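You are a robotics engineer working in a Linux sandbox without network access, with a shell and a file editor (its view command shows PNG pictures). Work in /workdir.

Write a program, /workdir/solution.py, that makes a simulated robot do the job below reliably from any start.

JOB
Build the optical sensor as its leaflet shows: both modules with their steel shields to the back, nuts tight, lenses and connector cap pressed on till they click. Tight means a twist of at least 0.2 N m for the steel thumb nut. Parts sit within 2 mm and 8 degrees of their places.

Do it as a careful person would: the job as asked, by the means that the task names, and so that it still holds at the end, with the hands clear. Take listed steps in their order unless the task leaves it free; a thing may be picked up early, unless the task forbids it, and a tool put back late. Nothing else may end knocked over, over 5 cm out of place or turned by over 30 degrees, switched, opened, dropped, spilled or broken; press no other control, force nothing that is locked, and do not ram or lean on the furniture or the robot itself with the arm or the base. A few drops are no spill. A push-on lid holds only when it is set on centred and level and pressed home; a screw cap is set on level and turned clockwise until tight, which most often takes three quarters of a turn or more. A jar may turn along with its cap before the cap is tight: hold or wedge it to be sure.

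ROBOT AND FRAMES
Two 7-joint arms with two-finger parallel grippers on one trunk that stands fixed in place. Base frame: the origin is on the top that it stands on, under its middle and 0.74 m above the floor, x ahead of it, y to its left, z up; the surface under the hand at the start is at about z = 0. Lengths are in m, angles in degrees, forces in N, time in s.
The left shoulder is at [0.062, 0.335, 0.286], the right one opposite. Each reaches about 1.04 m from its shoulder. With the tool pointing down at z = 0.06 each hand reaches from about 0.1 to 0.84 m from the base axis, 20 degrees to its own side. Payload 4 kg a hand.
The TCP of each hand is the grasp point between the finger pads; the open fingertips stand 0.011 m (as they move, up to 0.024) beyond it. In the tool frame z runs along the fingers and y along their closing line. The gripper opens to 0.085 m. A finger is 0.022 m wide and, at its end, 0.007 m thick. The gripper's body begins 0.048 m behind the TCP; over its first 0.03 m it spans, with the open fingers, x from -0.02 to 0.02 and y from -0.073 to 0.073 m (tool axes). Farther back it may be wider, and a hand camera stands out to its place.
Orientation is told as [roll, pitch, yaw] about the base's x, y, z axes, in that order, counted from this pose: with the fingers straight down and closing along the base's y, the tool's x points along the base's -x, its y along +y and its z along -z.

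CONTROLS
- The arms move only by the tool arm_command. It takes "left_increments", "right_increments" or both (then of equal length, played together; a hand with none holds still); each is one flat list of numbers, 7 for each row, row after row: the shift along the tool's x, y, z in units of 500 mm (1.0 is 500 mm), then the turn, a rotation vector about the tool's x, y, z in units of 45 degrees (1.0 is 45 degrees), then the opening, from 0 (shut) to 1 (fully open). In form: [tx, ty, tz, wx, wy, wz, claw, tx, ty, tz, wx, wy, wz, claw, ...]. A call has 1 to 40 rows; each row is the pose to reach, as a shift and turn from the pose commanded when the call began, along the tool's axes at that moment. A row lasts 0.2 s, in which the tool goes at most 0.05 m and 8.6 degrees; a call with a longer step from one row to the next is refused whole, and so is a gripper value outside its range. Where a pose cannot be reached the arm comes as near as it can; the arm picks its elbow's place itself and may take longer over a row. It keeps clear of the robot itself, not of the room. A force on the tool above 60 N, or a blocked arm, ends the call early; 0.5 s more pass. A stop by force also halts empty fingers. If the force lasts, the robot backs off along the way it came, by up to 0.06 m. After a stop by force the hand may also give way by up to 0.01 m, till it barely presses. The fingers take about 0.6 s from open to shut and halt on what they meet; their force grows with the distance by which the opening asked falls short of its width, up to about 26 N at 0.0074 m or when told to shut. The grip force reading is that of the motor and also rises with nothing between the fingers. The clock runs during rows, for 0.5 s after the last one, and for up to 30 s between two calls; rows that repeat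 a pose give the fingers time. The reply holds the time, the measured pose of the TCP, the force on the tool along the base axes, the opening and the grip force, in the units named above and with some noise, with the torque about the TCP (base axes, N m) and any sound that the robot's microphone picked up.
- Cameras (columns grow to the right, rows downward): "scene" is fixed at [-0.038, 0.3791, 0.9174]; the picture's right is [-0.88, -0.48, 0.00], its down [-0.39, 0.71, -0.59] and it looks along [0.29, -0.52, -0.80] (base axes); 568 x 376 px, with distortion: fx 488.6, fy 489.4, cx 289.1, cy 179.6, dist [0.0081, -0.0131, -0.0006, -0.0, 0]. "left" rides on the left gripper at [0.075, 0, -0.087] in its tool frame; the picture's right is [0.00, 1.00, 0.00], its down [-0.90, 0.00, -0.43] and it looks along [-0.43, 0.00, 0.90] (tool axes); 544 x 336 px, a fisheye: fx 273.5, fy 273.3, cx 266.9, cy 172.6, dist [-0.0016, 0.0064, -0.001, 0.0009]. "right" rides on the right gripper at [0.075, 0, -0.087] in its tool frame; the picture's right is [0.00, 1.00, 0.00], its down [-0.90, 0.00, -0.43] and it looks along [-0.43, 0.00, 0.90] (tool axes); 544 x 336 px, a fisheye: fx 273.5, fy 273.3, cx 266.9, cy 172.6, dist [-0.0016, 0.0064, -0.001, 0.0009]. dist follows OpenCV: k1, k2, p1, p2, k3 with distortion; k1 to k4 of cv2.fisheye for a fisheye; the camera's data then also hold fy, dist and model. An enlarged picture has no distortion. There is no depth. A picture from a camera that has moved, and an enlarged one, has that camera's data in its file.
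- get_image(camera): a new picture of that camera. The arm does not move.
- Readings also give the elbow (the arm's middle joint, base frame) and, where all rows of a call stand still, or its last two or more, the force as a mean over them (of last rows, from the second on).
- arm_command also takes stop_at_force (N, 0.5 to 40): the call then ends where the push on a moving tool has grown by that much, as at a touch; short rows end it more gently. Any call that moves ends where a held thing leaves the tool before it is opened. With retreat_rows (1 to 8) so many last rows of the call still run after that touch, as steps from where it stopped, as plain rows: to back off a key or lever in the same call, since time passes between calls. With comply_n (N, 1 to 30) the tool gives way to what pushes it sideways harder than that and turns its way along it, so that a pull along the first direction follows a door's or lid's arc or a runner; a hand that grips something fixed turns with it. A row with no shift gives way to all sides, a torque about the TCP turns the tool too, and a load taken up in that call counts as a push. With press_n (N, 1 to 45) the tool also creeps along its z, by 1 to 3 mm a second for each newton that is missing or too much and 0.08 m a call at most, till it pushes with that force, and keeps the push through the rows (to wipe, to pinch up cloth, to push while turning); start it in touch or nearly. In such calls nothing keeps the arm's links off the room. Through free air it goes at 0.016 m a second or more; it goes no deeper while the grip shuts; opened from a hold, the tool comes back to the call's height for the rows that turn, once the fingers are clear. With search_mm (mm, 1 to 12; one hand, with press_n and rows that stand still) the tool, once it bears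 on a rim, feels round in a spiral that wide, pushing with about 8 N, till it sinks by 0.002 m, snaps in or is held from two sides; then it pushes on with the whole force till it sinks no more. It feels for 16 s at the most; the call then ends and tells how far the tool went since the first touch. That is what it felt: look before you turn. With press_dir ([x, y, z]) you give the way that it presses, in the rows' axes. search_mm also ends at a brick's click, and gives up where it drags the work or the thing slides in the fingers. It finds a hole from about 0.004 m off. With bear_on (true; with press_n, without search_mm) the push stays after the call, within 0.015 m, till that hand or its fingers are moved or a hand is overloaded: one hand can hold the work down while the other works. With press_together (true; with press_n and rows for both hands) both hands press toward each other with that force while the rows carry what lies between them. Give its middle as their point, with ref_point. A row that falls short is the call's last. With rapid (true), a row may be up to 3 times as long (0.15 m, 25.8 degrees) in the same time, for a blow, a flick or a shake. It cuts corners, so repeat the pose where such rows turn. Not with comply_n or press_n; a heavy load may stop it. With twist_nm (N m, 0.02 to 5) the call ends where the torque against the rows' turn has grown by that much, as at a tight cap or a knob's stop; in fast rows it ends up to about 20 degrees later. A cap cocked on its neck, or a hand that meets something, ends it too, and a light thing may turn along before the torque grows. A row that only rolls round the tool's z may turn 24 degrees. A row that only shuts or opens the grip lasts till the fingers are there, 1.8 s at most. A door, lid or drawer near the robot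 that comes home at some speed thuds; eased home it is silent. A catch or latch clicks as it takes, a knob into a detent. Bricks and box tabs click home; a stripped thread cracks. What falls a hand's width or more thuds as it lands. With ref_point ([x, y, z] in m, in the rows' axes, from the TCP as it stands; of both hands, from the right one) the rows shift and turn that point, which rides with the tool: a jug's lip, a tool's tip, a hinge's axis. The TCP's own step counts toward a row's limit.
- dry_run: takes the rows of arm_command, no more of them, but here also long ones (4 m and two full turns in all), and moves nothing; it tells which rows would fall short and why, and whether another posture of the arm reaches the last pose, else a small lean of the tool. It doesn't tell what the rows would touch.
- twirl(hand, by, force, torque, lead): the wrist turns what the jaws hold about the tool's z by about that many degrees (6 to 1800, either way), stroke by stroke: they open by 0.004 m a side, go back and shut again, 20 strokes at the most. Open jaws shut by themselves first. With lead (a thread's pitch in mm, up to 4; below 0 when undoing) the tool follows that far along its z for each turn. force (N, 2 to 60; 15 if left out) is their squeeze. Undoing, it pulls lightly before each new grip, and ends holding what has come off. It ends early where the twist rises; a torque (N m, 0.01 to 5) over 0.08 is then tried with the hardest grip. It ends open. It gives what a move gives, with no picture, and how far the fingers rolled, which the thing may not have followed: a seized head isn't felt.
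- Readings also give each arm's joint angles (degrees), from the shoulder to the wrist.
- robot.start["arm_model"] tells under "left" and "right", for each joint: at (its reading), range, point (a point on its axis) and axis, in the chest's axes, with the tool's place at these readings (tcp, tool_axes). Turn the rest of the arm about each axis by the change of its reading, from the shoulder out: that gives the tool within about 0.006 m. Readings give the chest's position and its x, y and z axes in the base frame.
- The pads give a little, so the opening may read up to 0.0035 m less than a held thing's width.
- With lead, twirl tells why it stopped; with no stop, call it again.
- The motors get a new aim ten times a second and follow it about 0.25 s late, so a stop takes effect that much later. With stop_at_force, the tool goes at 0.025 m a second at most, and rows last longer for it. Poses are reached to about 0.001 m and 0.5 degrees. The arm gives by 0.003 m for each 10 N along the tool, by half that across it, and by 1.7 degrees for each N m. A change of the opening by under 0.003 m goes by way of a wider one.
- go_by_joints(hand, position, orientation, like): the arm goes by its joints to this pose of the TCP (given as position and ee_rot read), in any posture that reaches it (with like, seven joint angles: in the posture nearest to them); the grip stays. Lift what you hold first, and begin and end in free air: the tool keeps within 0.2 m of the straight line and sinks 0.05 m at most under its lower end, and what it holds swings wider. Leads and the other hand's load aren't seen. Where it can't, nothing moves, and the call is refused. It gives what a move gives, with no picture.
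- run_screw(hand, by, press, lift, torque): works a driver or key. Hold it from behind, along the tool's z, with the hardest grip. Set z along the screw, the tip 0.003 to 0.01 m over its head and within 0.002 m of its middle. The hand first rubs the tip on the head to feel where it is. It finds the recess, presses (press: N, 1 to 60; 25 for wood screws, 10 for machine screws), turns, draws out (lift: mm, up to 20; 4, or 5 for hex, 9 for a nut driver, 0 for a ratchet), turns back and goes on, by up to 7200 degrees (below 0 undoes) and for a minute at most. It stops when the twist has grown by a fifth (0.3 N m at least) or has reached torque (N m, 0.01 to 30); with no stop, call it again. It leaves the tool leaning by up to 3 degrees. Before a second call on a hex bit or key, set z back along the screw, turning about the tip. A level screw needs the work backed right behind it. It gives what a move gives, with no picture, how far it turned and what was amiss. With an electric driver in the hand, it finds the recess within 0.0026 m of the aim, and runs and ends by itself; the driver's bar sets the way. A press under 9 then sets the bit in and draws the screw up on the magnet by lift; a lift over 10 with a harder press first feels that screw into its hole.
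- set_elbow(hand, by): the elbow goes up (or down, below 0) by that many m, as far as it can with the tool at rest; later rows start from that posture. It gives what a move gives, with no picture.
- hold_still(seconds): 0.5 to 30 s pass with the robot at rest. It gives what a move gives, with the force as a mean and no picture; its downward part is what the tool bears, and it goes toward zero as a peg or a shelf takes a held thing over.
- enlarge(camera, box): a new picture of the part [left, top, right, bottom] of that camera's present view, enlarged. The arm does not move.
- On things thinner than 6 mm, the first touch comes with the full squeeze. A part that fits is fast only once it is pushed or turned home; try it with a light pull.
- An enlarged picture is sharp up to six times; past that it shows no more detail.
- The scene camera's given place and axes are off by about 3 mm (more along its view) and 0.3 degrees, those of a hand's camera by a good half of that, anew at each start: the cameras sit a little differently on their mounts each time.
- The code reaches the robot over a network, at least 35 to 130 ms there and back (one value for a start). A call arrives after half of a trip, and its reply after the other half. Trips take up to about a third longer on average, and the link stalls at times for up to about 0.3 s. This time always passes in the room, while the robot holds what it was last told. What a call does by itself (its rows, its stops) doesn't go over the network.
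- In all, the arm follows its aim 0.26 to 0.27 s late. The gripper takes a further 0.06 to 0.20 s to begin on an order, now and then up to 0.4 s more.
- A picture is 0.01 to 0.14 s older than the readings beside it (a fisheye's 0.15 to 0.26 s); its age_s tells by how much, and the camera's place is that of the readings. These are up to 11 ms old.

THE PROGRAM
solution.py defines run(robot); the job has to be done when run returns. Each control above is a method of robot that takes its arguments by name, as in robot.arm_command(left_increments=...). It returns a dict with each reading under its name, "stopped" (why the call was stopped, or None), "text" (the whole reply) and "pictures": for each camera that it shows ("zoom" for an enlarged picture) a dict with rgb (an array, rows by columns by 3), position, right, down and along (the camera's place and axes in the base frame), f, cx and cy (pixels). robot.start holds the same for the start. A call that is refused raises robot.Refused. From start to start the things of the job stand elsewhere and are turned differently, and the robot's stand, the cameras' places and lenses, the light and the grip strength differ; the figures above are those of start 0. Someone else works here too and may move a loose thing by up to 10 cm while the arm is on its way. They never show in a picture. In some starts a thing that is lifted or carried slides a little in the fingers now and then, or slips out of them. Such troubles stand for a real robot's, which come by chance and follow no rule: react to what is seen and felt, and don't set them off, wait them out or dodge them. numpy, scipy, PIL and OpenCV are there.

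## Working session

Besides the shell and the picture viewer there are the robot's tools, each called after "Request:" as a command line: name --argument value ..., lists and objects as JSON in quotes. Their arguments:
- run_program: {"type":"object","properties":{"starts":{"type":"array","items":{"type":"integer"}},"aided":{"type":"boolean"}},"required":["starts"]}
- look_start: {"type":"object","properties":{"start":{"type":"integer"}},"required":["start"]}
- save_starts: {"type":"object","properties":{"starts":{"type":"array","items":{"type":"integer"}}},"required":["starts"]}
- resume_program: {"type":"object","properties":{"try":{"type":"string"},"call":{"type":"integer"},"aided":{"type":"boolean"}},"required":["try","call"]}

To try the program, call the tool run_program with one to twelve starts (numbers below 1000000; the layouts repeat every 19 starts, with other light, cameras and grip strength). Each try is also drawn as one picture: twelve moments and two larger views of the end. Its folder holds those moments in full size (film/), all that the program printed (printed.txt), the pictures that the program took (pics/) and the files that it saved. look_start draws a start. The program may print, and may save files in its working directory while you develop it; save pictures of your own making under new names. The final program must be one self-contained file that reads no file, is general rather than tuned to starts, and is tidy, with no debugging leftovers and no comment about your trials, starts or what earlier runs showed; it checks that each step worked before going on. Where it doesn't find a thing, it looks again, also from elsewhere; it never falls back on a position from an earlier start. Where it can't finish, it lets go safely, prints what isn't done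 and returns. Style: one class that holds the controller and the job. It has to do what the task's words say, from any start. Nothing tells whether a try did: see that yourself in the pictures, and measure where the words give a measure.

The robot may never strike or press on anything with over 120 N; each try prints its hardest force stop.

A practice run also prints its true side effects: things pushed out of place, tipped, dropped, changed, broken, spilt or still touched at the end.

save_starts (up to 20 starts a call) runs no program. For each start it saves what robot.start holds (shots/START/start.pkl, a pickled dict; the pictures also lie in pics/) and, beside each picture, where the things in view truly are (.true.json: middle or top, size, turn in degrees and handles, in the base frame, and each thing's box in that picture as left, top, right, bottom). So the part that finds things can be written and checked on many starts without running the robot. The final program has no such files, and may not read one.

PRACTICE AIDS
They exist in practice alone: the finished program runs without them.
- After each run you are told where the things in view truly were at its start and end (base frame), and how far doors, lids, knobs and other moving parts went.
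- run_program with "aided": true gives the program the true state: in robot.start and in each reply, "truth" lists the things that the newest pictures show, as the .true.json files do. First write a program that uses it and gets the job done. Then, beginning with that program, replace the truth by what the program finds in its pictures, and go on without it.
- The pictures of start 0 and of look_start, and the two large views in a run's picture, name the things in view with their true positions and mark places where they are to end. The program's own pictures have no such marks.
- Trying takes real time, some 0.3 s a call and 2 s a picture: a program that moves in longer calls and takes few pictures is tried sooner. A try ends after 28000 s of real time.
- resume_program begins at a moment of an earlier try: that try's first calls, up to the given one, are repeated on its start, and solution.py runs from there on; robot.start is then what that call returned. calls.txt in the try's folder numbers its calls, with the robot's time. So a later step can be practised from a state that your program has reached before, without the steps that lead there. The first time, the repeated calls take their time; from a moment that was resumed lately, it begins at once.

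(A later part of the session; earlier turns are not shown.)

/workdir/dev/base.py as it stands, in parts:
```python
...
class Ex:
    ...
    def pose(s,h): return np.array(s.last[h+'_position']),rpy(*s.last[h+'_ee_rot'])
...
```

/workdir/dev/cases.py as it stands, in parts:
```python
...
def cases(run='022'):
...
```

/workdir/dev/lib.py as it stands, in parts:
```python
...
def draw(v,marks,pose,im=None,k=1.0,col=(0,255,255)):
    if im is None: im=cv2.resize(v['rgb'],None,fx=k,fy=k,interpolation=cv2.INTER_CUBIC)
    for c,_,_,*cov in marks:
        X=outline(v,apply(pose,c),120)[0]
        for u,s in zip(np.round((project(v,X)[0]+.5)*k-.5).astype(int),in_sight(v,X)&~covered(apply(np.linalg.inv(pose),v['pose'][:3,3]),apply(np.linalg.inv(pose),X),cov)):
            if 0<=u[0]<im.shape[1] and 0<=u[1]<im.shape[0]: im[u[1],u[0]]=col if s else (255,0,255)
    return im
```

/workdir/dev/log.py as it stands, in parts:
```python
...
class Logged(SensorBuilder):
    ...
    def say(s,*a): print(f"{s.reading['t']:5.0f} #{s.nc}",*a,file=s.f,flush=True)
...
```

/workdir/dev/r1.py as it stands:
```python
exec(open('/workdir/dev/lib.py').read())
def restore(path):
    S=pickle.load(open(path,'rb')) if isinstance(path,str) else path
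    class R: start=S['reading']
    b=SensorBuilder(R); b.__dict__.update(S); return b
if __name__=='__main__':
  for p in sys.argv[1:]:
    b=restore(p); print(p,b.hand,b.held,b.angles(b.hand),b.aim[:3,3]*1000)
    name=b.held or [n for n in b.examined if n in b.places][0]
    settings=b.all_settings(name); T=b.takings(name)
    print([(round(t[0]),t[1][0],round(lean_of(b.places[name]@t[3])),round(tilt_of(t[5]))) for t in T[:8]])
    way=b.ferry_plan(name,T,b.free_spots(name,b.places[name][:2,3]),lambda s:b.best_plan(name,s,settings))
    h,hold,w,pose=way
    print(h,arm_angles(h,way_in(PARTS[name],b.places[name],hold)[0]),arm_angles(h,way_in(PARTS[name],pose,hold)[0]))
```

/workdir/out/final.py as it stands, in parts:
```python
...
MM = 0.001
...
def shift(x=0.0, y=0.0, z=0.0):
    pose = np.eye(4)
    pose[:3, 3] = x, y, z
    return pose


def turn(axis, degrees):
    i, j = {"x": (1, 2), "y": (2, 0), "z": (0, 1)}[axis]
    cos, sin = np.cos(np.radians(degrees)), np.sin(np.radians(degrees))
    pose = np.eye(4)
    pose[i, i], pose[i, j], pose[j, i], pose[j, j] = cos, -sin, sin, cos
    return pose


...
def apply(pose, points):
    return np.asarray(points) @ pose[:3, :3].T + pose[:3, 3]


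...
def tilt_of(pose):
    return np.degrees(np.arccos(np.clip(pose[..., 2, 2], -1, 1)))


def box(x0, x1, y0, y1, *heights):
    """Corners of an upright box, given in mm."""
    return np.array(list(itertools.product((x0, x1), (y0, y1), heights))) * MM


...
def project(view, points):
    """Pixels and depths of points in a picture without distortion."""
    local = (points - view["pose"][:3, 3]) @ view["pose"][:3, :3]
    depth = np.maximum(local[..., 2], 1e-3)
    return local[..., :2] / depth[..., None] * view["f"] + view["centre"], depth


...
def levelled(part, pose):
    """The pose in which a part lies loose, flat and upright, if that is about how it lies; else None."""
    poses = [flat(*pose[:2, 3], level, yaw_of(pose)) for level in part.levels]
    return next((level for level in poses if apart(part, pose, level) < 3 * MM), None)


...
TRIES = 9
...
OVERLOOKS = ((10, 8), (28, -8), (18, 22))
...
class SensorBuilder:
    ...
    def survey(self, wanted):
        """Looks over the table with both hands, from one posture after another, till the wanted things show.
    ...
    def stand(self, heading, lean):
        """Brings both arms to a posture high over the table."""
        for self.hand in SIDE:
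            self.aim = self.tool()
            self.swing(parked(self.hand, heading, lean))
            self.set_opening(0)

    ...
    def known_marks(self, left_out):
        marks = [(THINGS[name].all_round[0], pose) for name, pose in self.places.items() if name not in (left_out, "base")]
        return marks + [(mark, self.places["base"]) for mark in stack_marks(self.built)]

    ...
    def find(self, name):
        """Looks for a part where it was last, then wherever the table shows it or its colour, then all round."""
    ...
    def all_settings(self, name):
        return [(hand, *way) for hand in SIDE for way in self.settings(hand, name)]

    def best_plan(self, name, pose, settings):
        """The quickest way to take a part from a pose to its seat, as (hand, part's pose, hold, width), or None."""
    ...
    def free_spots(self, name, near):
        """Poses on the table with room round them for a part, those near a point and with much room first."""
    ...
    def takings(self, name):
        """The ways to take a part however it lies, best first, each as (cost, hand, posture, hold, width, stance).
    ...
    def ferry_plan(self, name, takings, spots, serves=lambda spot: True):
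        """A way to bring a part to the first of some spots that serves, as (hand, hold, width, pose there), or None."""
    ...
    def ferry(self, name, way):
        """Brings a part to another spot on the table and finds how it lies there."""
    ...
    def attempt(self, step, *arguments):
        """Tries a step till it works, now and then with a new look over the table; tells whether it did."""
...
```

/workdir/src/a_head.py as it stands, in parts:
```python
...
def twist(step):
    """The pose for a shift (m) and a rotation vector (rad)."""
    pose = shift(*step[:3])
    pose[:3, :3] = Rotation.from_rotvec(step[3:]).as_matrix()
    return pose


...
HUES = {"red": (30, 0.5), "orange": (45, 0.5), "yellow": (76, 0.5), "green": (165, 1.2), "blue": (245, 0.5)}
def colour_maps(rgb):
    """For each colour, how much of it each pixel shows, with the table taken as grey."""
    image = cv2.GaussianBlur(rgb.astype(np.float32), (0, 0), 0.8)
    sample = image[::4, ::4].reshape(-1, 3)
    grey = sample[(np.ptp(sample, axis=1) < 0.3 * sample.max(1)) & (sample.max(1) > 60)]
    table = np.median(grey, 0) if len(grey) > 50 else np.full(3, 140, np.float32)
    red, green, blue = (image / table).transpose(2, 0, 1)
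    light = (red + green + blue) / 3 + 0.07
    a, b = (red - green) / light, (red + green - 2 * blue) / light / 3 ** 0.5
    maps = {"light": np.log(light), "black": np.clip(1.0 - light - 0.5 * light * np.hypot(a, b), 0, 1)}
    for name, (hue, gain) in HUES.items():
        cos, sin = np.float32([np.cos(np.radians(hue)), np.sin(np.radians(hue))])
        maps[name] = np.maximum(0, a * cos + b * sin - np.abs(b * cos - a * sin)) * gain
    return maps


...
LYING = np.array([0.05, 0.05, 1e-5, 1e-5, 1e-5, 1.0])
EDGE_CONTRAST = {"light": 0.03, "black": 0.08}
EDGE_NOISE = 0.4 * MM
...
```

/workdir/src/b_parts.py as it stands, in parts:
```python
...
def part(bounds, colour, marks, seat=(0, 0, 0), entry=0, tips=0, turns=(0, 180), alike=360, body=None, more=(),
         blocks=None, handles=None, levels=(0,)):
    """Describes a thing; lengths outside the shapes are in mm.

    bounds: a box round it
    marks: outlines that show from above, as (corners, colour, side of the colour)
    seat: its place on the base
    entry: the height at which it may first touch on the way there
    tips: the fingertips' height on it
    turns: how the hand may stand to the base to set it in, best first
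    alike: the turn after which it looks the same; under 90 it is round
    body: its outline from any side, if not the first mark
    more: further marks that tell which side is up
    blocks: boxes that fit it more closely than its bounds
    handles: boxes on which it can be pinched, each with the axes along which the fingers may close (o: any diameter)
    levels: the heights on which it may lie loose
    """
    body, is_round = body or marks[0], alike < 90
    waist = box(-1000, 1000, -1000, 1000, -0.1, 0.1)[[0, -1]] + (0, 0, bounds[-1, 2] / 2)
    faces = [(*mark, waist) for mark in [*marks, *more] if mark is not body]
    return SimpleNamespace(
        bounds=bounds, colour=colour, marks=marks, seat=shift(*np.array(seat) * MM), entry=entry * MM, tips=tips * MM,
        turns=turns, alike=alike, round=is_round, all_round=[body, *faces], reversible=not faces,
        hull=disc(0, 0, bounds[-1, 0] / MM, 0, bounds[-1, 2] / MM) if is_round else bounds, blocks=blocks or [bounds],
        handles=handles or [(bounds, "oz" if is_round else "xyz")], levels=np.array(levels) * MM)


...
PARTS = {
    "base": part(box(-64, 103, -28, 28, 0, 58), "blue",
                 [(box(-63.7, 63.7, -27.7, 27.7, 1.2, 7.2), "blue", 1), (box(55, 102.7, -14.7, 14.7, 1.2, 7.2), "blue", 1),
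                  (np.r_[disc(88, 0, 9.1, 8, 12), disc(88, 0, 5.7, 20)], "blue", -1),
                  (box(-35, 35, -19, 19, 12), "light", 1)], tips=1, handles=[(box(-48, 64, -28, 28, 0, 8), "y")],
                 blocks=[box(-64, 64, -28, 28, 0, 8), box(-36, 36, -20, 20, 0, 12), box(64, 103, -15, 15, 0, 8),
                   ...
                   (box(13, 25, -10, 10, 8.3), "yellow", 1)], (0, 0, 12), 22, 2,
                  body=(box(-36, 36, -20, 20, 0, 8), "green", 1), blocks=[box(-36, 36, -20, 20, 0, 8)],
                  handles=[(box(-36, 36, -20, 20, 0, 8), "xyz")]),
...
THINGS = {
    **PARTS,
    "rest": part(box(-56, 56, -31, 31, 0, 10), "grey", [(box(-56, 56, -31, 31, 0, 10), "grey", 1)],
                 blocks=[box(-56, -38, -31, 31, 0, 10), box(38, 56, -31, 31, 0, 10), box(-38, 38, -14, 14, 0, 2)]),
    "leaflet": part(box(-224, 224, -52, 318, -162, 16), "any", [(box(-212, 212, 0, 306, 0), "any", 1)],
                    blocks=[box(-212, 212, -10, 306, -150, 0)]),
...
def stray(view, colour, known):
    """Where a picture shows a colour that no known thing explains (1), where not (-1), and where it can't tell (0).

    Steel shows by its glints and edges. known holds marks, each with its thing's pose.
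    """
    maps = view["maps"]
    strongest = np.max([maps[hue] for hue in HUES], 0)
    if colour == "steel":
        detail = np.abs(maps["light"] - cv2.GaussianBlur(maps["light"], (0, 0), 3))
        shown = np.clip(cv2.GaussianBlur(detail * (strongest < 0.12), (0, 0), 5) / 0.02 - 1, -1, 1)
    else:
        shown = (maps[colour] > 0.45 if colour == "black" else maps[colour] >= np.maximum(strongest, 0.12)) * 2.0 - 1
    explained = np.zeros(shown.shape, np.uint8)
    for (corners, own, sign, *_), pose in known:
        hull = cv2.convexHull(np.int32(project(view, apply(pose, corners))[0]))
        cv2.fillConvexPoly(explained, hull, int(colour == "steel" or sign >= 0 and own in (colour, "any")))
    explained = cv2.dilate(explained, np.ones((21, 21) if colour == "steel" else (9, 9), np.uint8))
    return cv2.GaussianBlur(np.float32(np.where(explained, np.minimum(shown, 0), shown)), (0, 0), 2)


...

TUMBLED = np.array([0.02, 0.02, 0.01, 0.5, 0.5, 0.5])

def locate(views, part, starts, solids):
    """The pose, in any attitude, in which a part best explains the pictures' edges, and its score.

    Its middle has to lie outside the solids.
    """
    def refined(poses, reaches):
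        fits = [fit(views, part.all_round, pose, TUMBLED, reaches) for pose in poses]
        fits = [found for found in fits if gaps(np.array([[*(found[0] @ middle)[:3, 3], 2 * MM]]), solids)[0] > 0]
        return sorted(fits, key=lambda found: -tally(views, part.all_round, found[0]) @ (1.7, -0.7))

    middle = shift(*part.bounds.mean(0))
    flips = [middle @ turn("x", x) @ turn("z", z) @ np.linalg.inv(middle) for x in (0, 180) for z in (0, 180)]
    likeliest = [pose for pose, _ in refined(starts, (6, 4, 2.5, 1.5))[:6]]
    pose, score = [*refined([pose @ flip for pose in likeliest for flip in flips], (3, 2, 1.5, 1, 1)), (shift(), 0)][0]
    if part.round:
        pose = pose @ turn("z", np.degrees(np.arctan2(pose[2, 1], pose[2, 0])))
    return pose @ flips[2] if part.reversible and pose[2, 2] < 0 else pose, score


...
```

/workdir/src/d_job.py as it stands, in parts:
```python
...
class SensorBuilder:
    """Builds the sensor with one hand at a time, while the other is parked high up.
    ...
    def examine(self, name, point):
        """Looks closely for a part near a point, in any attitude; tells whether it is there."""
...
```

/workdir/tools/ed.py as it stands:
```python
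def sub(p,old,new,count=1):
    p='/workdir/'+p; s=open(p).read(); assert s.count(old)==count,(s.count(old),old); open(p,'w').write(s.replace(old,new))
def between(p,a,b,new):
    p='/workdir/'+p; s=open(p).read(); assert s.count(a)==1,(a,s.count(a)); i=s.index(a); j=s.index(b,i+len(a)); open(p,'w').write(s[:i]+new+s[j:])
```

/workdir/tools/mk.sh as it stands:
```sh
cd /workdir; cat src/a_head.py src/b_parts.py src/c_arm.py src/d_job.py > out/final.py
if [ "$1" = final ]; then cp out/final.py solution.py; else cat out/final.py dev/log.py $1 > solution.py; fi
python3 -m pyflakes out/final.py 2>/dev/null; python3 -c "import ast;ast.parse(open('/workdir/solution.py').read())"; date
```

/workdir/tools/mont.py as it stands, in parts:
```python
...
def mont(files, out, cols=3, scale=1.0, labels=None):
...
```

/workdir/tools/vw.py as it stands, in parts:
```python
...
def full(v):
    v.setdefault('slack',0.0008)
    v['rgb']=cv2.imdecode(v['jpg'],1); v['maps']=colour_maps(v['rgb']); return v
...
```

View /workdir/out/a.png

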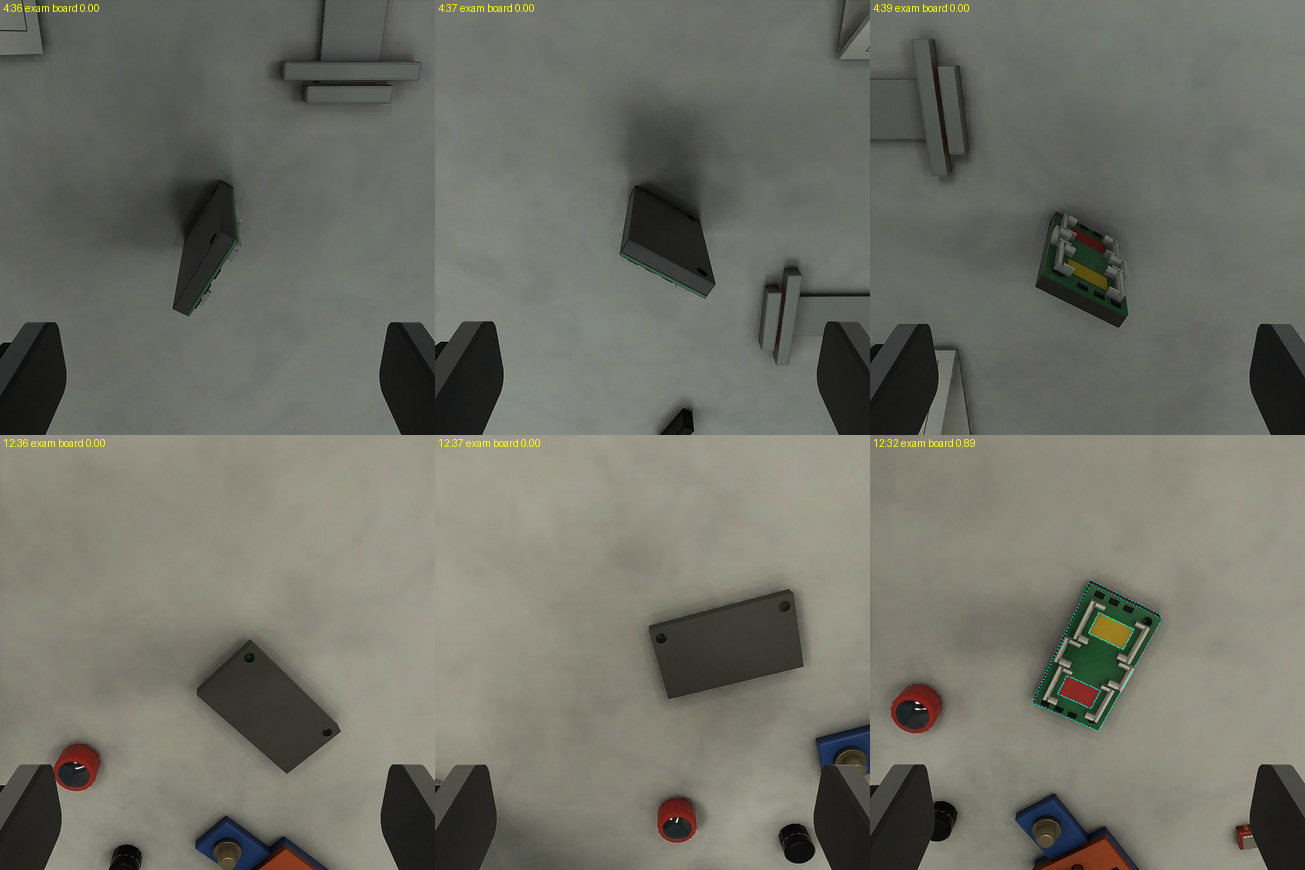

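```bash
cd /workdir && grep -c REFUSED runs/026*/log.txt | tr '\n' ' '; cat dev/cases.py; cat tools/vw.py; grep -n "stray(\|traces(\|\.colour" src/*.py | cut -c1-170
```

```text
runs/026_start38/log.txt:0 runs/026_start39/log.txt:0 runs/026_start40/log.txt:0 runs/026_start41/log.txt:0 runs/026_start42/log.txt:0 runs/026_start43/log.txt:0 runs/026_start44/log.txt:0 runs/026_start45/log.txt:0 runs/026_start46/log.txt:0 runs/026_start47/log.txt:1 runs/026_start48/log.txt:0 runs/026_start49/log.txt:0 exec(open('/workdir/tools/vw.py').read().split("if __name__")[0])
def cases(run='022'):
    out=[]
    for d in sorted(glob.glob(f'/workdir/runs/{run}_*'),key=lambda d:int(d.split('start')[1])):
        V=load(d.split('/')[-1]); s=int(d.split('start')[1])
        for c in pickle.load(open(d+'/cases.pkl','rb')):
            if not c['views']: continue
            c['V']=[V[i] for i in c['views']]; c['s']=s
            T=[t for v in c['V'] for t in v['truth'] if t['name']==TN[c['name']]]
            if not T: continue
            c['t']=min(T,key=lambda t:np.linalg.norm(np.array(t['centre'][:2])-c['point'][:2])); out.append(c)
    return out
def crop(v,p,r):
    u,d=project(v,np.array(p)); k=r*v['f']/d; im=cv2.imdecode(v['jpg'],1) if 'im' not in v else v['im']
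    M=np.float32([[60/k,0,60-u[0]*60/k],[0,60/k,60-u[1]*60/k]]); return cv2.warpAffine(im,M*np.float32(1.3),(156,156),flags=cv2.INTER_CUBIC)
if __name__=='__main__':
    C=cases()
    for i,c in enumerate(C): print(i,c['s'],c['name'][:10].replace(' ','_'),c['t']['tilt'],int(c['t']['foot_top_z'][0]*1000),end=' | ')
    print(len(C)); 
    sel=[i for i,c in enumerate(C) if c['t']['tilt']>8 and any(w in c['name'] for w in sys.argv[1].split(','))][:16]
    ims=[];lab=[]
    for i in sel:
        for v in (C[i]['V']*2)[:4]: ims.append(crop(v,C[i]['t']['centre'],0.022)); lab.append(f"{i} {C[i]['name'][-6:]} {C[i]['t']['tilt']}")
    mont(ims,'/workdir/out/a.png',8,1.0,lab)
exec(open('/workdir/dev/lib.py').read())
def load(run):
    V=pickle.load(open(glob.glob(f'/workdir/runs/{run}/views.pkl')[0],'rb'))
    return V
def full(v):
    v.setdefault('slack',0.0008)
    v['rgb']=cv2.imdecode(v['jpg'],1); v['maps']=colour_maps(v['rgb']); return v
if __name__=='__main__':
    V=load(sys.argv[1]); sel=sys.argv[2]
    idx=eval(sel) if sel[0] in '[r' else [i for i,v in enumerate(V) if any(w in v['tag'] for w in sel.split(','))]
    ims=[]
    for i in idx:
        v=full(V[i]); im=v['rgb'].copy()
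        for (m,p,s,g),c in zip(v['fits'],((0,255,255),(255,255,255))): draw(v,m,p,im,col=c)
        ims.append(im)
    mont(ims,'/workdir/out/a.png',int(sys.argv[3]),float(sys.argv[4]),[f"{i} {V[i]['tag']} "+' '.join('%.2f'%f[2] for f in V[i]['fits']) for i in idx])
src/b_parts.py:168:    body = np.vstack([corners for corners, colour, sign in part.marks if colour == part.colour and sign > 0]
src/b_parts.py:172:    for pixels in patches(view, part.colour):
src/b_parts.py:187:def stray(view, colour, known):
src/b_parts.py:207:def traces(view, colour, known):
src/b_parts.py:209:    _, _, stats, middles = cv2.connectedComponentsWithStats(np.uint8(stray(view, colour, known) > 0.3))
src/b_parts.py:216:    maps = [stray(view, part.colour, known) for view in views]
src/d_job.py:416:        stains = [point[:2] for view in views for point in traces(view, PARTS[name].colour, marks)]
```

```bash
cd /workdir && python3 - <<'E'
import sys; sys.path.insert(0,'tools')
from ed import *
sub('src/b_parts.py','''    body: its outline from any side, if not the first mark
''','''    body: its outline from any side, if not the first mark; it may have a colour of its own
''')
sub('src/b_parts.py','''body=(box(-36, 36, -20, 20, 0, 8), "green", 1)''','''body=(box(-36, 36, -20, 20, 0, 8), "black", 1)''')
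sub('src/b_parts.py','''def traces(view, colour, known):
    """The points on the table at which a picture shows a stray patch of a colour."""
    _, _, stats, middles = cv2.connectedComponentsWithStats(np.uint8(stray(view, colour, known) > 0.3))
''','''def signs_of(view, part, known):
    """Where a picture shows one of a part's colours astray."""
    return np.max([stray(view, colour, known) for colour in {part.colour, part.all_round[0][1]} - {"light"}], 0)


def traces(view, part, known):
    """The points on the table at which a picture shows a stray patch in a part's colours."""
    _, _, stats, middles = cv2.connectedComponentsWithStats(np.uint8(signs_of(view, part, known) > 0.3))
''')
sub('src/b_parts.py','maps = [stray(view, part.colour, known) for view in views]','maps = [signs_of(view, part, known) for view in views]')
sub('src/d_job.py','traces(view, PARTS[name].colour, marks)','traces(view, PARTS[name], marks)')
E
cat > dev/l3.py <<'E'
exec(open('/workdir/dev/cases.py').read().split("if __name__")[0])
exec(open('/workdir/dev/r1.py').read().split("if __name__")[0].split('\n',1)[1])
# usage: l3.py runs names [max per start]
for run in sys.argv[1].split(','):
  n={}
  for c in cases(run):
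    name=c['name']; t=c['t']; part=PARTS[name]
    if not any(w in name for w in sys.argv[2].split(',')) or np.linalg.norm(np.array(t['centre'][:2])-c['point'][:2])>0.06: continue
    n[c['s']]=n.get(c['s'],0)+1
    if n[c['s']]>int(sys.argv[3]): continue
    V=[full(dict(v)) for v in c['V']]
    for v in V: v['slack']=max(v['slack'],MM)
    st=c['state']
    class R: start={'left_position':[0,0,0],'left_ee_rot':[0,0,0]}
    b=SensorBuilder(R); b.places=st['places']; b.built=st['built']
    if 'rest' in b.places and 'rest' not in THINGS: del b.places['rest']
    b.look_round=lambda *a:V; b.hand='left'; b.mounts={'left':0}
    LOC=[]; _l=locate
    def locate(*a): r=_l(*a); LOC.append(r); return r
    t0=time.time(); ok=b.examine(name,c['point'][:2]); locate=_l; P,s=LOC[-1]
    u=project(V[0],np.array(t['centre']))[0].astype(int)
    print(run,c['s'],name,'v',c['views'][0],'was %.2f now %.2f'%(c['score'],s),'tilt %.0f true %d'%(tilt_of(P),t['tilt']),'err',(apply(P,part.bounds.mean(0))-t['centre'])*1000,'black %.2f'%V[0]['maps']['black'][np.clip(u[1],0,500),np.clip(u[0],0,500)],'%.0fs'%(time.time()-t0),flush=True)
E
python3 dev/l3.py 028,023,022 board 3
```

```text
Traceback (most recent call last):
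  File "/workdir/dev/l3.py", line 1, in <module>
    exec(open('/workdir/dev/cases.py').read().split("if __name__")[0])
    ~~~~^^^^^^^^^^^^^^^^^^^^^^^^^^^^^^^^^^^^^^^^^^^^^^^^^^^^^^^^^^^^^^
  File "<string>", line 1
    exec(open('/workdir/tools/vw.py').read().split("
                                                   ^
SyntaxError: unterminated string literal (detected at line 1)
```

```bash
cd /workdir && sed -i "1s/.*/exec(open('\/workdir\/dev\/cases.py').read().rsplit('if __name__',1)[0])/; 2d" dev/l3.py && python3 dev/l3.py 028,023,022 board 3
```

```text
028 4 board v 32 was 0.89 now 0.86 tilt 4 true 0 err [ 0.19 -1.23 -0.96] black 0.40 17s
028 4 board v 36 was 0.00 now 0.74 tilt 90 true 90 err [-0.75 -1.18 -0.14] black 0.58 19s
028 4 board v 94 was 0.00 now 0.77 tilt 90 true 90 err [-0.66 -1.25 -0.31] black 0.47 15s
028 12 board v 32 was 0.89 now 0.92 tilt 0 true 0 err [-0.04 -0.67 -0.3 ] black 0.40 16s
028 12 board v 36 was 0.00 now 0.80 tilt 179 true 180 err [ 0.66 -0.31 -0.2 ] black 0.54 14s
028 12 board v 125 was 0.00 now 0.85 tilt 179 true 180 err [-0.38  0.51 -0.06] black 0.54 19s
023 9 board v 63 was 0.89 now 0.91 tilt 0 true 0 err [ 0.13 -0.82 -0.25] black 0.36 16s
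023 9 board v 88 was 0.89 now 0.91 tilt 0 true 0 err [-0.04 -0.68 -0.32] black 0.43 16s
023 12 board v 55 was 0.89 now 0.85 tilt 1 true 0 err [-0.73  0.5  -0.47] black 0.42 20s
023 12 board v 59 was 0.87 now 0.91 tilt 1 true 0 err [-1.1   0.19 -0.41] black 0.41 15s
023 16 board v 55 was 0.79 now 0.84 tilt 35 true 34 err [-0.41  0.22 -0.14] black 0.49 22s
023 16 board v 59 was 0.88 now 0.88 tilt 0 true 0 err [ 0.12  0.73 -0.62] black 0.39 17sTraceback (most recent call last):
  File "/workdir/dev/l3.py", line 12, in <module>
    st=c['state']
       ~^^^^^^^^^
KeyError: 'state'
```

```bash
cd /workdir && cat > dev/x6.py <<'E'

class Flip(Logged):
    """Turns parts upside down (by lying to the planner about which side is up), then rights them."""
    lie=None
    def note(s,name,pose):
        if s.lie==name:
            part=PARTS[name]; M=shift(*part.bounds.mean(0)); pose=pose@M@turn('x',180)@np.linalg.inv(M)
            lv=levelled(part,pose); pose=pose if lv is None else lv
        super().note(name,pose)
    def right(s,name):
        s.find(name); settings=s.all_settings(name)
        for _ in range(5):
            if tilt_of(s.places[name])<20: return
            s.ferry(name,s.ferry_plan(name,s.takings(name),s.free_spots(name,s.places[name][:2,3]),lambda spot:s.best_plan(name,spot,settings)))
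        raise RuntimeError('still awkward')
    def build(s):
        s.stand(*OVERLOOKS[0]); s.survey(["leaflet",*PARTS])
        for name in FLIP:
            s.lie=name; a=s.attempt(s.right,name); s.lie=None; s.say('NOTE drop',name,'flipped' if a else 'notflipped')
            b=s.attempt(s.right,name); s.say('BUILT',name,b)
        s.attempt(s.park)
BUILDER=Flip; TRIES=2; FLIP=['first nut','red lens','cap','red module','board','hood']
E
sh tools/mk.sh dev/x6.py
```

```text
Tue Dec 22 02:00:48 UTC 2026
```

Request:
run_program --starts '[4,12]' --aided true

```text
start 4: the program ran to its end; ended at 3222 s after 1097 calls; force stops 0; side effects: none; picture: runs/029_start4/film.png
truly, at the start (base frame, m): sensor base middle [0.429, -0.176, 0.028], turned 119.0 degrees; orange gasket middle [0.396, 0.025, 0.013], turned -90.0 degrees; circuit board middle [0.481, 0.097, 0.006], turned -109.0 degrees; light baffle middle [0.307, 0.131, 0.009], turned 58.0 degrees; sensor hood middle [0.112, -0.152, 0.015], turned 41.0 degrees; red emitter module middle [0.223, -0.102, 0.005], turned 122.0 degrees; yellow receiver module middle [0.117, 0.105, 0.005], turned 83.0 degrees; red lens barrel middle [0.506, -0.42, 0.009], turned -173.0 degrees; steel thumb nut middle [0.405, -0.466, 0.008], turned -112.0 degrees; yellow lens barrel middle [0.24, -0.3, 0.009], turned 83.0 degrees; steel thumb nut middle [0.27, -0.243, 0.008], turned -96.0 degrees; connector cap middle [0.269, -0.148, 0.009], turned -122.0 degrees; sensor leaflet middle [0.632, -0.149, 0.133], turned -90.0 degrees; gasket rest middle [0.396, 0.025, 0.005], turned -90.0 degrees
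truly, at the end (base frame, m): sensor base middle [0.429, -0.176, 0.028], turned 119.0 degrees; orange gasket middle [0.396, 0.025, 0.013], turned -90.0 degrees; circuit board middle [0.437, 0.18, 0.006], turned 0.0 degrees; light baffle middle [0.307, 0.131, 0.009], turned 58.0 degrees; sensor hood middle [0.185, -0.165, 0.015], turned -62.0 degrees; red emitter module middle [0.241, -0.101, 0.005], turned 151.0 degrees; yellow receiver module middle [0.117, 0.105, 0.005], turned 83.0 degrees; red lens barrel middle [0.4, -0.3, 0.009], turned 145.0 degrees; steel thumb nut middle [0.405, -0.466, 0.008], turned -112.0 degrees; yellow lens barrel middle [0.24, -0.3, 0.009], turned 83.0 degrees; steel thumb nut middle [0.341, -0.242, 0.008], turned -78.0 degrees; connector cap middle [0.277, -0.177, 0.009], turned -119.0 degrees

start 12: the program ran to its end; ended at 3471 s after 1234 calls; force stops 0; side effects: none; picture: runs/029_start12/film.png
truly, at the start (base frame, m): sensor base middle [0.367, -0.169, 0.028], turned -148.0 degrees; orange gasket middle [0.368, 0.155, 0.013], turned -100.0 degrees; circuit board middle [0.199, -0.176, 0.006], turned 154.0 degrees; light baffle middle [0.18, 0.236, 0.009], turned -60.0 degrees; sensor hood middle [0.389, -0.474, 0.015], turned 116.0 degrees; red emitter module middle [0.319, -0.07, 0.005], turned -168.0 degrees; yellow receiver module middle [0.359, -0.021, 0.005], turned -139.0 degrees; red lens barrel middle [0.225, -0.272, 0.009], turned 152.0 degrees; steel thumb nut middle [0.421, -0.339, 0.008], turned 136.0 degrees; yellow lens barrel middle [0.502, -0.28, 0.009], turned -128.0 degrees; steel thumb nut middle [0.264, -0.328, 0.008], turned 177.0 degrees; connector cap middle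 [0.304, -0.272, 0.009], turned 92.0 degrees; sensor leaflet middle [0.579, 0.004, 0.133], turned -92.0 degrees; gasket rest middle [0.368, 0.155, 0.005], turned -100.0 degrees
truly, at the end (base frame, m): sensor base middle [0.367, -0.169, 0.028], turned -148.0 degrees; orange gasket middle [0.368, 0.155, 0.013], turned -100.0 degrees; circuit board middle [0.21, -0.184, 0.006], turned 29.0 degrees; light baffle middle [0.18, 0.236, 0.009], turned -60.0 degrees; sensor hood middle [0.201, 0.021, 0.015], turned 180.0 degrees; red emitter module middle [0.316, -0.08, 0.005], turned -179.0 degrees; yellow receiver module middle [0.359, -0.021, 0.005], turned -139.0 degrees; red lens barrel middle [0.223, -0.08, 0.009], turned -147.0 degrees; steel thumb nut middle [0.421, -0.339, 0.008], turned 136.0 degrees; yellow lens barrel middle [0.502, -0.28, 0.009], turned -128.0 degrees; steel thumb nut middle [0.401, -0.262, 0.008], turned 118.0 degrees; connector cap middle [0.343, -0.302, 0.009], turned 152.0 degrees
Setback: still awkward
```

```bash
cd /workdir; python3 tools/ex.py 029; grep -h REFUSED runs/029*/log.txt
```

```text
== 029_start4
first nut True: S E(v26 0.95 t1 z-0 d193) R45 P(95/40) E(v30 0.93 t90 z1 d127) R33 P(15/45) E(v34 0.96 t178 z-1 d123) <flipped> E(v38 0.97 t179 z-1 d123) R46 P(90/45) E(v42 0.86 t91 z-0 d124) R48 P(11/34) E(v46 0.98 t0 z-0 d122)
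red lens True: E(v50 1.00 t1 z-0 d218) R45 P(80/55) E(v54 0.77 t89 z-0 d97) R31 P(5/55) E(v58 0.98 t180 z-2 d102) <flipped> E(v62 0.98 t180 z-2 d102) R30 P(105/45) E(v66 0.82 t91 z0 d106) R48 P(4/41) E(v70 1.00 t1 z-0 d102)
cap True: E(v74 0.96 t2 z-1 d131) R45 P(95/40) E(v78 0.88 t90 z-1 d125) R47 P(4/41) E(v82 0.96 t178 z-1 d124) <flipped> E(v86 0.96 t178 z-1 d124) R44 P(90/45) E(v90 0.92 t91 z-1 d124) R31 P(15/45) E(v94 0.97 t1 z-0 d133)
red module True: E(v98 0.99 t2 z-1 d249) R15 P(120/45) E(v102 0.73 t88 z-0 d234) L47 P(15/30) E(v106 1.00 t178 z-0 d235) <flipped> E(v110 0.95 t149 z-2 d233 BAD t180 [-0.5 -0.3 0.8]) L29 P(85/35) E(v114 0.77 t91 z0 d229) R15 P(45/45) E(v118 0.76 t91 z0 d233) R46 P(15/30) E(v122 0.97 t2 z-1 d233)
board True: E(v126 0.88 t0 z-1 d293) R30 P(105/45) E(v130 0.94 t0 z-1 d359) R30 P(105/45) E(v134 0.95 t0 z-1 d360) R30 P(95/55) E(v138 0.86 t180 z-0 d376) <flipped> E(v142 0.87 t179 z-1 d376) R30 P(90/60) E(v146 0.82 t90 z-0 d376) R30 P(15/45) E(v150 0.91 t0 z-0 d373)
hood True: E(v154 0.98 t1 z-1 d340) L30 P(90/60) E(v158 0.94 t90 z-1 d314) R30 P(30/60) E(v162 0.95 t180 z-1 d251) <flipped> E(v166 0.88 t180 z-0 d251) L30 P(90/60) E(v170 0.98 t90 z-1 d283) R30 P(30/60) E(v174 0.90 t90 z-1 d274) L0 P(30/60) E(v178 0.97 t0 z-1 d254)
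end:  | cpu 1217
== 029_start12
first nut True: S E(v26 0.97 t1 z0 d256) R45 P(85/50) E(v30 0.89 t89 z1 d150) R34 P(15/45) E(v34 0.96 t179 z-1 d134) <flipped> E(v38 0.97 t178 z-1 d133) R44 P(90/45) E(v42 0.93 t93 z0 d138) R33 P(15/45) E(v46 0.96 t1 z0 d134)
red lens True: E(v50 0.99 t1 z0 d214) R45 P(80/55) E(v54 0.79 t89 z0 d203) R34 P(15/45) E(v58 0.98 t180 z-2 d191) <flipped> E(v62 0.99 t180 z-2 d191) R45 P(90/45) E(v66 0.75 t89 z0 d184) L29 P(15/45) E(v70 1.00 t0 z0 d188)
cap True: E(v74 0.96 t1 z-0 d67) R45 P(95/40) E(v78 0.84 t90 z-0 d93) R15 P(30/45) E(v82 0.96 t178 z-1 d100) <flipped> E(v86 0.96 t178 z-0 d100) R45 P(90/45) E(v90 0.84 t90 z-0 d106) R0 P(55/35) E(v94 0.87 t89 z-0 d100) R33 P(15/45) E(v98 0.96 t1 z-0 d103)
red module True: E(v102 0.99 t1 z-0 d111) R15 P(120/45) E(v106 0.97 t2 z-1 d94) R30 P(105/45) E(v110 0.76 t91 z0 d103) L14 P(30/45) E(v114 0.84 t137 z-4 d109 BAD t180 [-0.1 -0.9 -0.4]) R13 P(0/30) E(v118 0.93 t159 z-1 d107) R7 P(0/15) E(v122 0.95 t148 z-2 d101 BAD t180 [0.1 -0.1 0.8]) !#717 still awkward! E(v126 1.00 t177 z0 d103) <flipped> E(v130 0.94 t149 z-1 d101 BAD t180 [0.2 -0.2 1.3]) L29 P(85/35) E(v134 0.74 t91 z1 d107) L31 P(25/35) E(v138 0.99 t1 z-0 d108)
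board True: E(v142 0.94 t0 z-1 d185) L30 P(95/55) E(v146 0.25 t80 z-17 d320 BAD t180 [-122.7 -127.2 17.8]) S E(v204 0.44 t138 z-7 d180 BAD t180 [-15.2 -2.3 16.8]) E(v208 0.81 t179 z-1 d165) <flipped> E(v212 0.80 t180 z-0 d166) L45 P(75/60) E(v216 0.29 t60 z-3 d307 BAD t0 [-109.8 -105. 25.5]) S E(v238 0.92 t0 z-0 d175)
hood True: E(v242 0.98 t0 z-0 d316) R15 P(105/60) E(v246 0.88 t90 z-1 d215) R45 P(30/60) E(v250 0.90 t179 z-1 d224) <flipped> E(v254 0.93 t179 z-0 d224) L15 P(105/60) E(v258 0.90 t179 z-0 d265) L45 P(75/60) E(v262 0.99 t20 z-1 d184) R25 P(0/15) E(v266 0.93 t1 z-1 d255)
end:  | cpu 1399
  135 #68 REFUSED go_by_joints it found no way there; nothing moved
  654 #228 REFUSED go_by_joints it found no way there; nothing moved
 2769 #979 REFUSED go_by_joints it found no way there; nothing moved
 1176 #369 REFUSED go_by_joints it found no way there; nothing moved
 1553 #487 REFUSED go_by_joints it found no way there; nothing moved
 2735 #914 REFUSED go_by_joints it found no way there; nothing moved
```

```bash
cd /workdir && cat > dev/l4.py <<'E'
exec(open('/workdir/dev/cases.py').read().rsplit('if __name__',1)[0])
ims=[];lab=[]
for c in cases(sys.argv[1]):
    if f"{c['s']}:{c['views'][0]}" not in sys.argv[2].split(','): continue
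    name=c['name']; part=PARTS[name]; V=[full(dict(v)) for v in c['V']]; st=c['state']
    class R: start={'left_position':[0,0,0],'left_ee_rot':[0,0,0]}
    b=SensorBuilder(R); b.places=st['places']; b.built=st['built']; print(c['point'],c['t']['centre'])
    for v in V:
        m=signs_of(v,part,b.known_marks(name)); im=v['rgb'].copy(); im[m>0.3]=im[m>0.3]//2+np.uint8([127,0,127]); draw(v,part.all_round,c['pose'],im); ims.append(im); lab.append(str(c['views'][0]))
mont(ims,'/workdir/out/a.png',4,0.55,lab)
E
python3 dev/l4.py 029 12:146,12:204,12:216
```

```text
[ 0.18 -0.2 ] [0.218, -0.178, 0.006]
[ 0.18 -0.18] [0.218, -0.178, 0.006]
[ 0.19 -0.2 ] [0.21, -0.184, 0.006]
```

View /workdir/out/a.png

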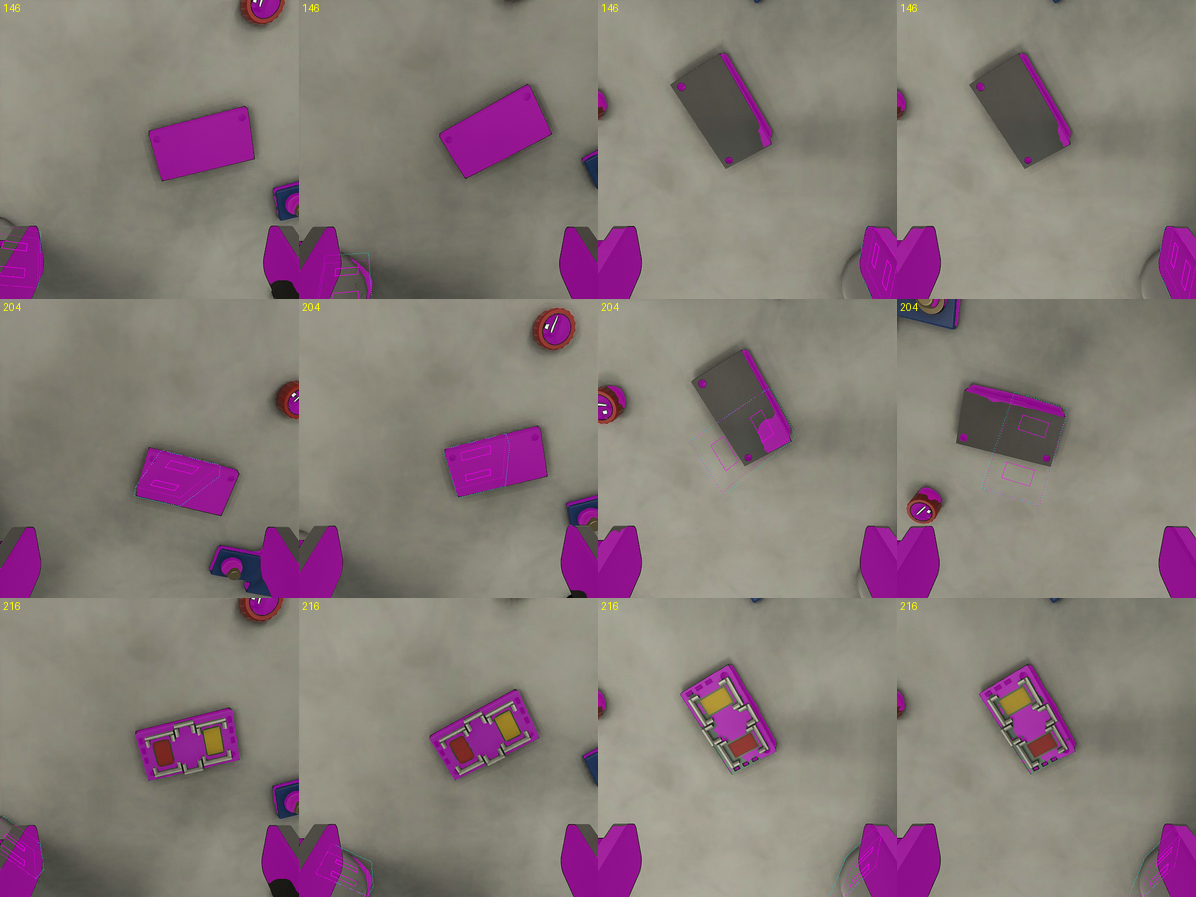

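```bash
cd /workdir && python3 - <<'E'
import sys; sys.path.insert(0,'tools')
from ed import *
sub('src/b_parts.py','''body=(box(-36, 36, -20, 20, 0, 8), "black", 1)''','''body=(box(-36, 36, -20, 20, 0, 8), "dark", 1)''')
sub('src/a_head.py','''    maps = {"light": np.log(light), "black": np.clip(1.0 - light - 0.5 * light * np.hypot(a, b), 0, 1)}
''','''    black = np.clip(1.0 - light - 0.5 * light * np.hypot(a, b), 0, 1)
    maps = {"light": np.log(light), "black": black, "dark": np.minimum(1.5 * black, 1)}
''')
sub('src/a_head.py','EDGE_CONTRAST = {"light": 0.03, "black": 0.08}','EDGE_CONTRAST = {"light": 0.03, "black": 0.08, "dark": 0.12}')
sub('src/b_parts.py','''        shown = (maps[colour] > 0.45 if colour == "black" else maps[colour] >= np.maximum(strongest, 0.12)) * 2.0 - 1
''','''        shown = (maps[colour] >= (np.maximum(strongest, 0.12) if colour in HUES else 0.45)) * 2.0 - 1
''')
sub('src/b_parts.py','''    explained = cv2.dilate(''','''    for pixel, depth, radius in zip(*project(view, view["balls"][:, :3]), view["balls"][:, 3]):
        if depth > 2 * radius:
            cv2.circle(explained, np.int32(pixel), int(radius * view["f"] / depth), 1, cv2.FILLED)
    explained = cv2.dilate(''')
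sub('src/b_parts.py','''    """Where a picture shows a colour that no known thing explains (1), where not (-1), and where it can't tell (0).

    Steel shows by its glints and edges. known holds marks, each with its thing's pose.''','''    """Where a picture shows a colour that nothing known explains (1), where not (-1), and where it can't tell (0).

    Steel shows by its glints and edges. known holds marks, each with its thing's pose; the hand is known too.''')
sub('src/b_parts.py','''    likeliest = [pose for pose, _ in refined(starts, (6, 4, 2.5, 1.5))[:6]]
''','''    likeliest = [pose for pose, _ in refined(starts, (6, 4, 2.5, 1.5))[:6]]
    likeliest += [squared(pose @ middle) @ np.linalg.inv(middle) for pose in likeliest[:3]]
''')
sub('src/b_parts.py','''TUMBLED = ''','''def squared(pose):
    """A pose tipped about its origin till the most upright of its axes is upright."""
    axis = np.argmax(np.abs(pose[2, :3]))
    tip = np.cross(pose[:3, axis] * np.sign(pose[2, axis]), (0, 0, 1))
    return pose @ twist(np.r_[0, 0, 0, tip @ pose[:3, :3]])


TUMBLED = ''')
E
(python3 dev/l3.py 029,028 board 9 > out/l3a.txt 2>&1 &  python3 dev/l3.py 029 module 12 > out/l3b.txt 2>&1; wait); cat out/l3a.txt out/l3b.txt
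```

```text
Still running in the background as job /tmp/bash_jobs.1000/74a175ffc2dd (pid 7827).
```

```bash
cat /tmp/bash_jobs.1000/74a175ffc2dd/stdout | cut -c1-120
```

```text
029 4 board v 126 was 0.88 now 0.87 tilt 1 true 0 err [-0.15 -1.22 -0.82] black 0.39 26s
029 4 board v 130 was 0.94 now 0.93 tilt 1 true 0 err [-0.02 -0.47 -0.6 ] black 0.43 21s
029 4 board v 134 was 0.95 now 0.94 tilt 1 true 0 err [-0.01 -1.16 -0.57] black 0.42 24s
029 4 board v 138 was 0.86 now 0.86 tilt 180 true 180 err [-0.56 -0.68 -0.36] black 0.53 37s
029 4 board v 142 was 0.87 now 0.87 tilt 179 true 180 err [-0.46 -0.67 -0.24] black 0.44 19s
029 4 board v 146 was 0.82 now 0.80 tilt 90 true 90 err [-1.03 -0.81 -0.03] black 0.54 16s
029 4 board v 150 was 0.91 now 0.90 tilt 1 true 0 err [-0.38 -0.88 -0.36] black 0.41 16s
029 12 board v 142 was 0.94 now 0.93 tilt 0 true 0 err [-0.06 -0.59 -0.35] black 0.16 28s
029 12 board v 146 was 0.25 now 0.79 tilt 178 true 180 err [ 0.47 -0.31 -0.01] black 0.54 28s
029 12 board v 204 was 0.44 now 0.81 tilt 178 true 180 err [ 0.34 -0.56  0.07] black 0.58 19s
029 12 board v 208 was 0.81 now 0.78 tilt 179 true 180 err [ 0.37 -0.39 -0.43] black 0.43 23s
029 12 board v 212 was 0.80 now 0.81 tilt 180 true 180 err [ 0.29 -0.51  0.05] black 0.56 20s
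029 12 board v 216 was 0.29 now 0.90 tilt 0 true 0 err [ 0.63 -0.21 -0.3 ] black 0.38 17s
029 12 board v 238 was 0.92 now 0.91 tilt 0 true 0 err [ 0.39 -0.24 -0.33] black 0.38 17s
028 4 board v 32 was 0.89 now 0.86 tilt 1 true 0 err [-0.18 -1.1  -0.94] black 0.40 21s
028 4 board v 36 was 0.00 now 0.74 tilt 90 true 90 err [-0.74 -1.18 -0.17] black 0.58 28s
028 4 board v 94 was 0.00 now 0.77 tilt 90 true 90 err [-0.66 -1.24 -0.3 ] black 0.47 30s
028 4 board v 122 was 0.00 now 0.74 tilt 90 true 90 err [-0.49 -1.32 -0.81] black 0.57 33s
028 4 board v 180 was 0.00 now 0.77 tilt 90 true 90 err [-0.87 -1.32  0.11] black 0.47 33s
028 4 board v 226 was 0.00 now 0.74 tilt 90 true 90 err [-0.61 -1.3  -0.32] black 0.60 29s
028 4 board v 284 was 0.00 now 0.76 tilt 90 true 90 err [-0.68 -1.32 -0.31] black 0.47 25s
028 4 board v 312 was 0.00 now 0.73 tilt 90 true 90 err [-0.68 -1.28 -0.06] black 0.57 29s
028 4 board v 370 was 0.00 now 0.77 tilt 90 true 90 err [-0.73 -1.28 -0.03] black 0.48 28s
028 12 board v 32 was 0.89 now 0.93 tilt 0 true 0 err [-0.03 -0.68 -0.35] black 0.40 23s
028 12 board v 36 was 0.00 now 0.80 tilt 179 true 180 err [ 0.66 -0.31 -0.2 ] black 0.54 24s
028 12 board v 125 was 0.00 now 0.85 tilt 179 true 180 err [-0.38  0.51 -0.05] black 0.54 25s
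028 12 board v 225 was 0.00 now 0.83 tilt 179 true 180 err [-0.39  0.4  -0.3 ] black 0.54 30s
028 12 board v 307 was 0.00 now 0.83 tilt 179 true 180 err [-0.31  0.31 -0.31] black 0.53 23s
029 4 red module v 98 was 0.99 now 0.99 tilt 2 true 0 err [-0.31 -0.4  -0.93] black 0.09 30s
029 4 red module v 102 was 0.73 now 0.75 tilt 88 true 90 err [-0.72 -1.38 -0.64] black 0.00 15s
029 4 red module v 106 was 1.00 now 0.99 tilt 177 true 180 err [-0.41 -0.34 -0.51] black 0.00 15s
029 4 red module v 110 was 0.95 now 0.98 tilt 176 true 180 err [-0.35 -0.33 -0.71] black 0.00 14s
029 4 red module v 114 was 0.77 now 0.75 tilt 91 true 90 err [ 0.27 -0.7  -0.13] black 0.29 15s
029 4 red module v 118 was 0.76 now 0.75 tilt 92 true 90 err [-0.38 -0.82  0.05] black 0.00 15s
029 4 red module v 122 was 0.97 now 0.96 tilt 2 true 0 err [-0.23 -1.23 -0.84] black 0.17 23s
029 12 red module v 102 was 0.99 now 0.99 tilt 1 true 0 err [ 0.75 -0.82 -0.36] black 0.25 29s
029 12 red module v 106 was 0.97 now 0.98 tilt 2 true 0 err [ 0.01 -0.82 -0.73] black 0.17 34s
029 12 red module v 110 was 0.76 now 0.75 tilt 91 true 90 err [ 0.11 -0.64  0.02] black 0.79 24s
029 12 red module v 114 was 0.84 now 0.99 tilt 178 true 180 err [-0.13 -0.49 -0.48] black 0.11 16s
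029 12 red module v 122 was 0.95 now 0.98 tilt 178 true 180 err [ 0.15 -0.14 -0.6 ] black 0.13 14s
029 12 red module v 126 was 1.00 now 0.97 tilt 177 true 180 err [ 0.2  -0.11 -0.04] black 0.00 23s
029 12 red module v 130 was 0.94 now 1.00 tilt 177 true 180 err [ 0.1  -0.16 -0.47] black 0.11 17s
029 12 red module v 134 was 0.74 now 0.74 tilt 94 true 90 err [-0.22 -0.39  0.4 ] black 0.00 14s
029 12 red module v 138 was 0.99 now 0.99 tilt 1 true 0 err [ 0.11 -0.48 -0.5 ] black 0.24 17s
```

```bash
cd /workdir && sh tools/mk.sh
```

```text
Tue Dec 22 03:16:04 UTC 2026
```

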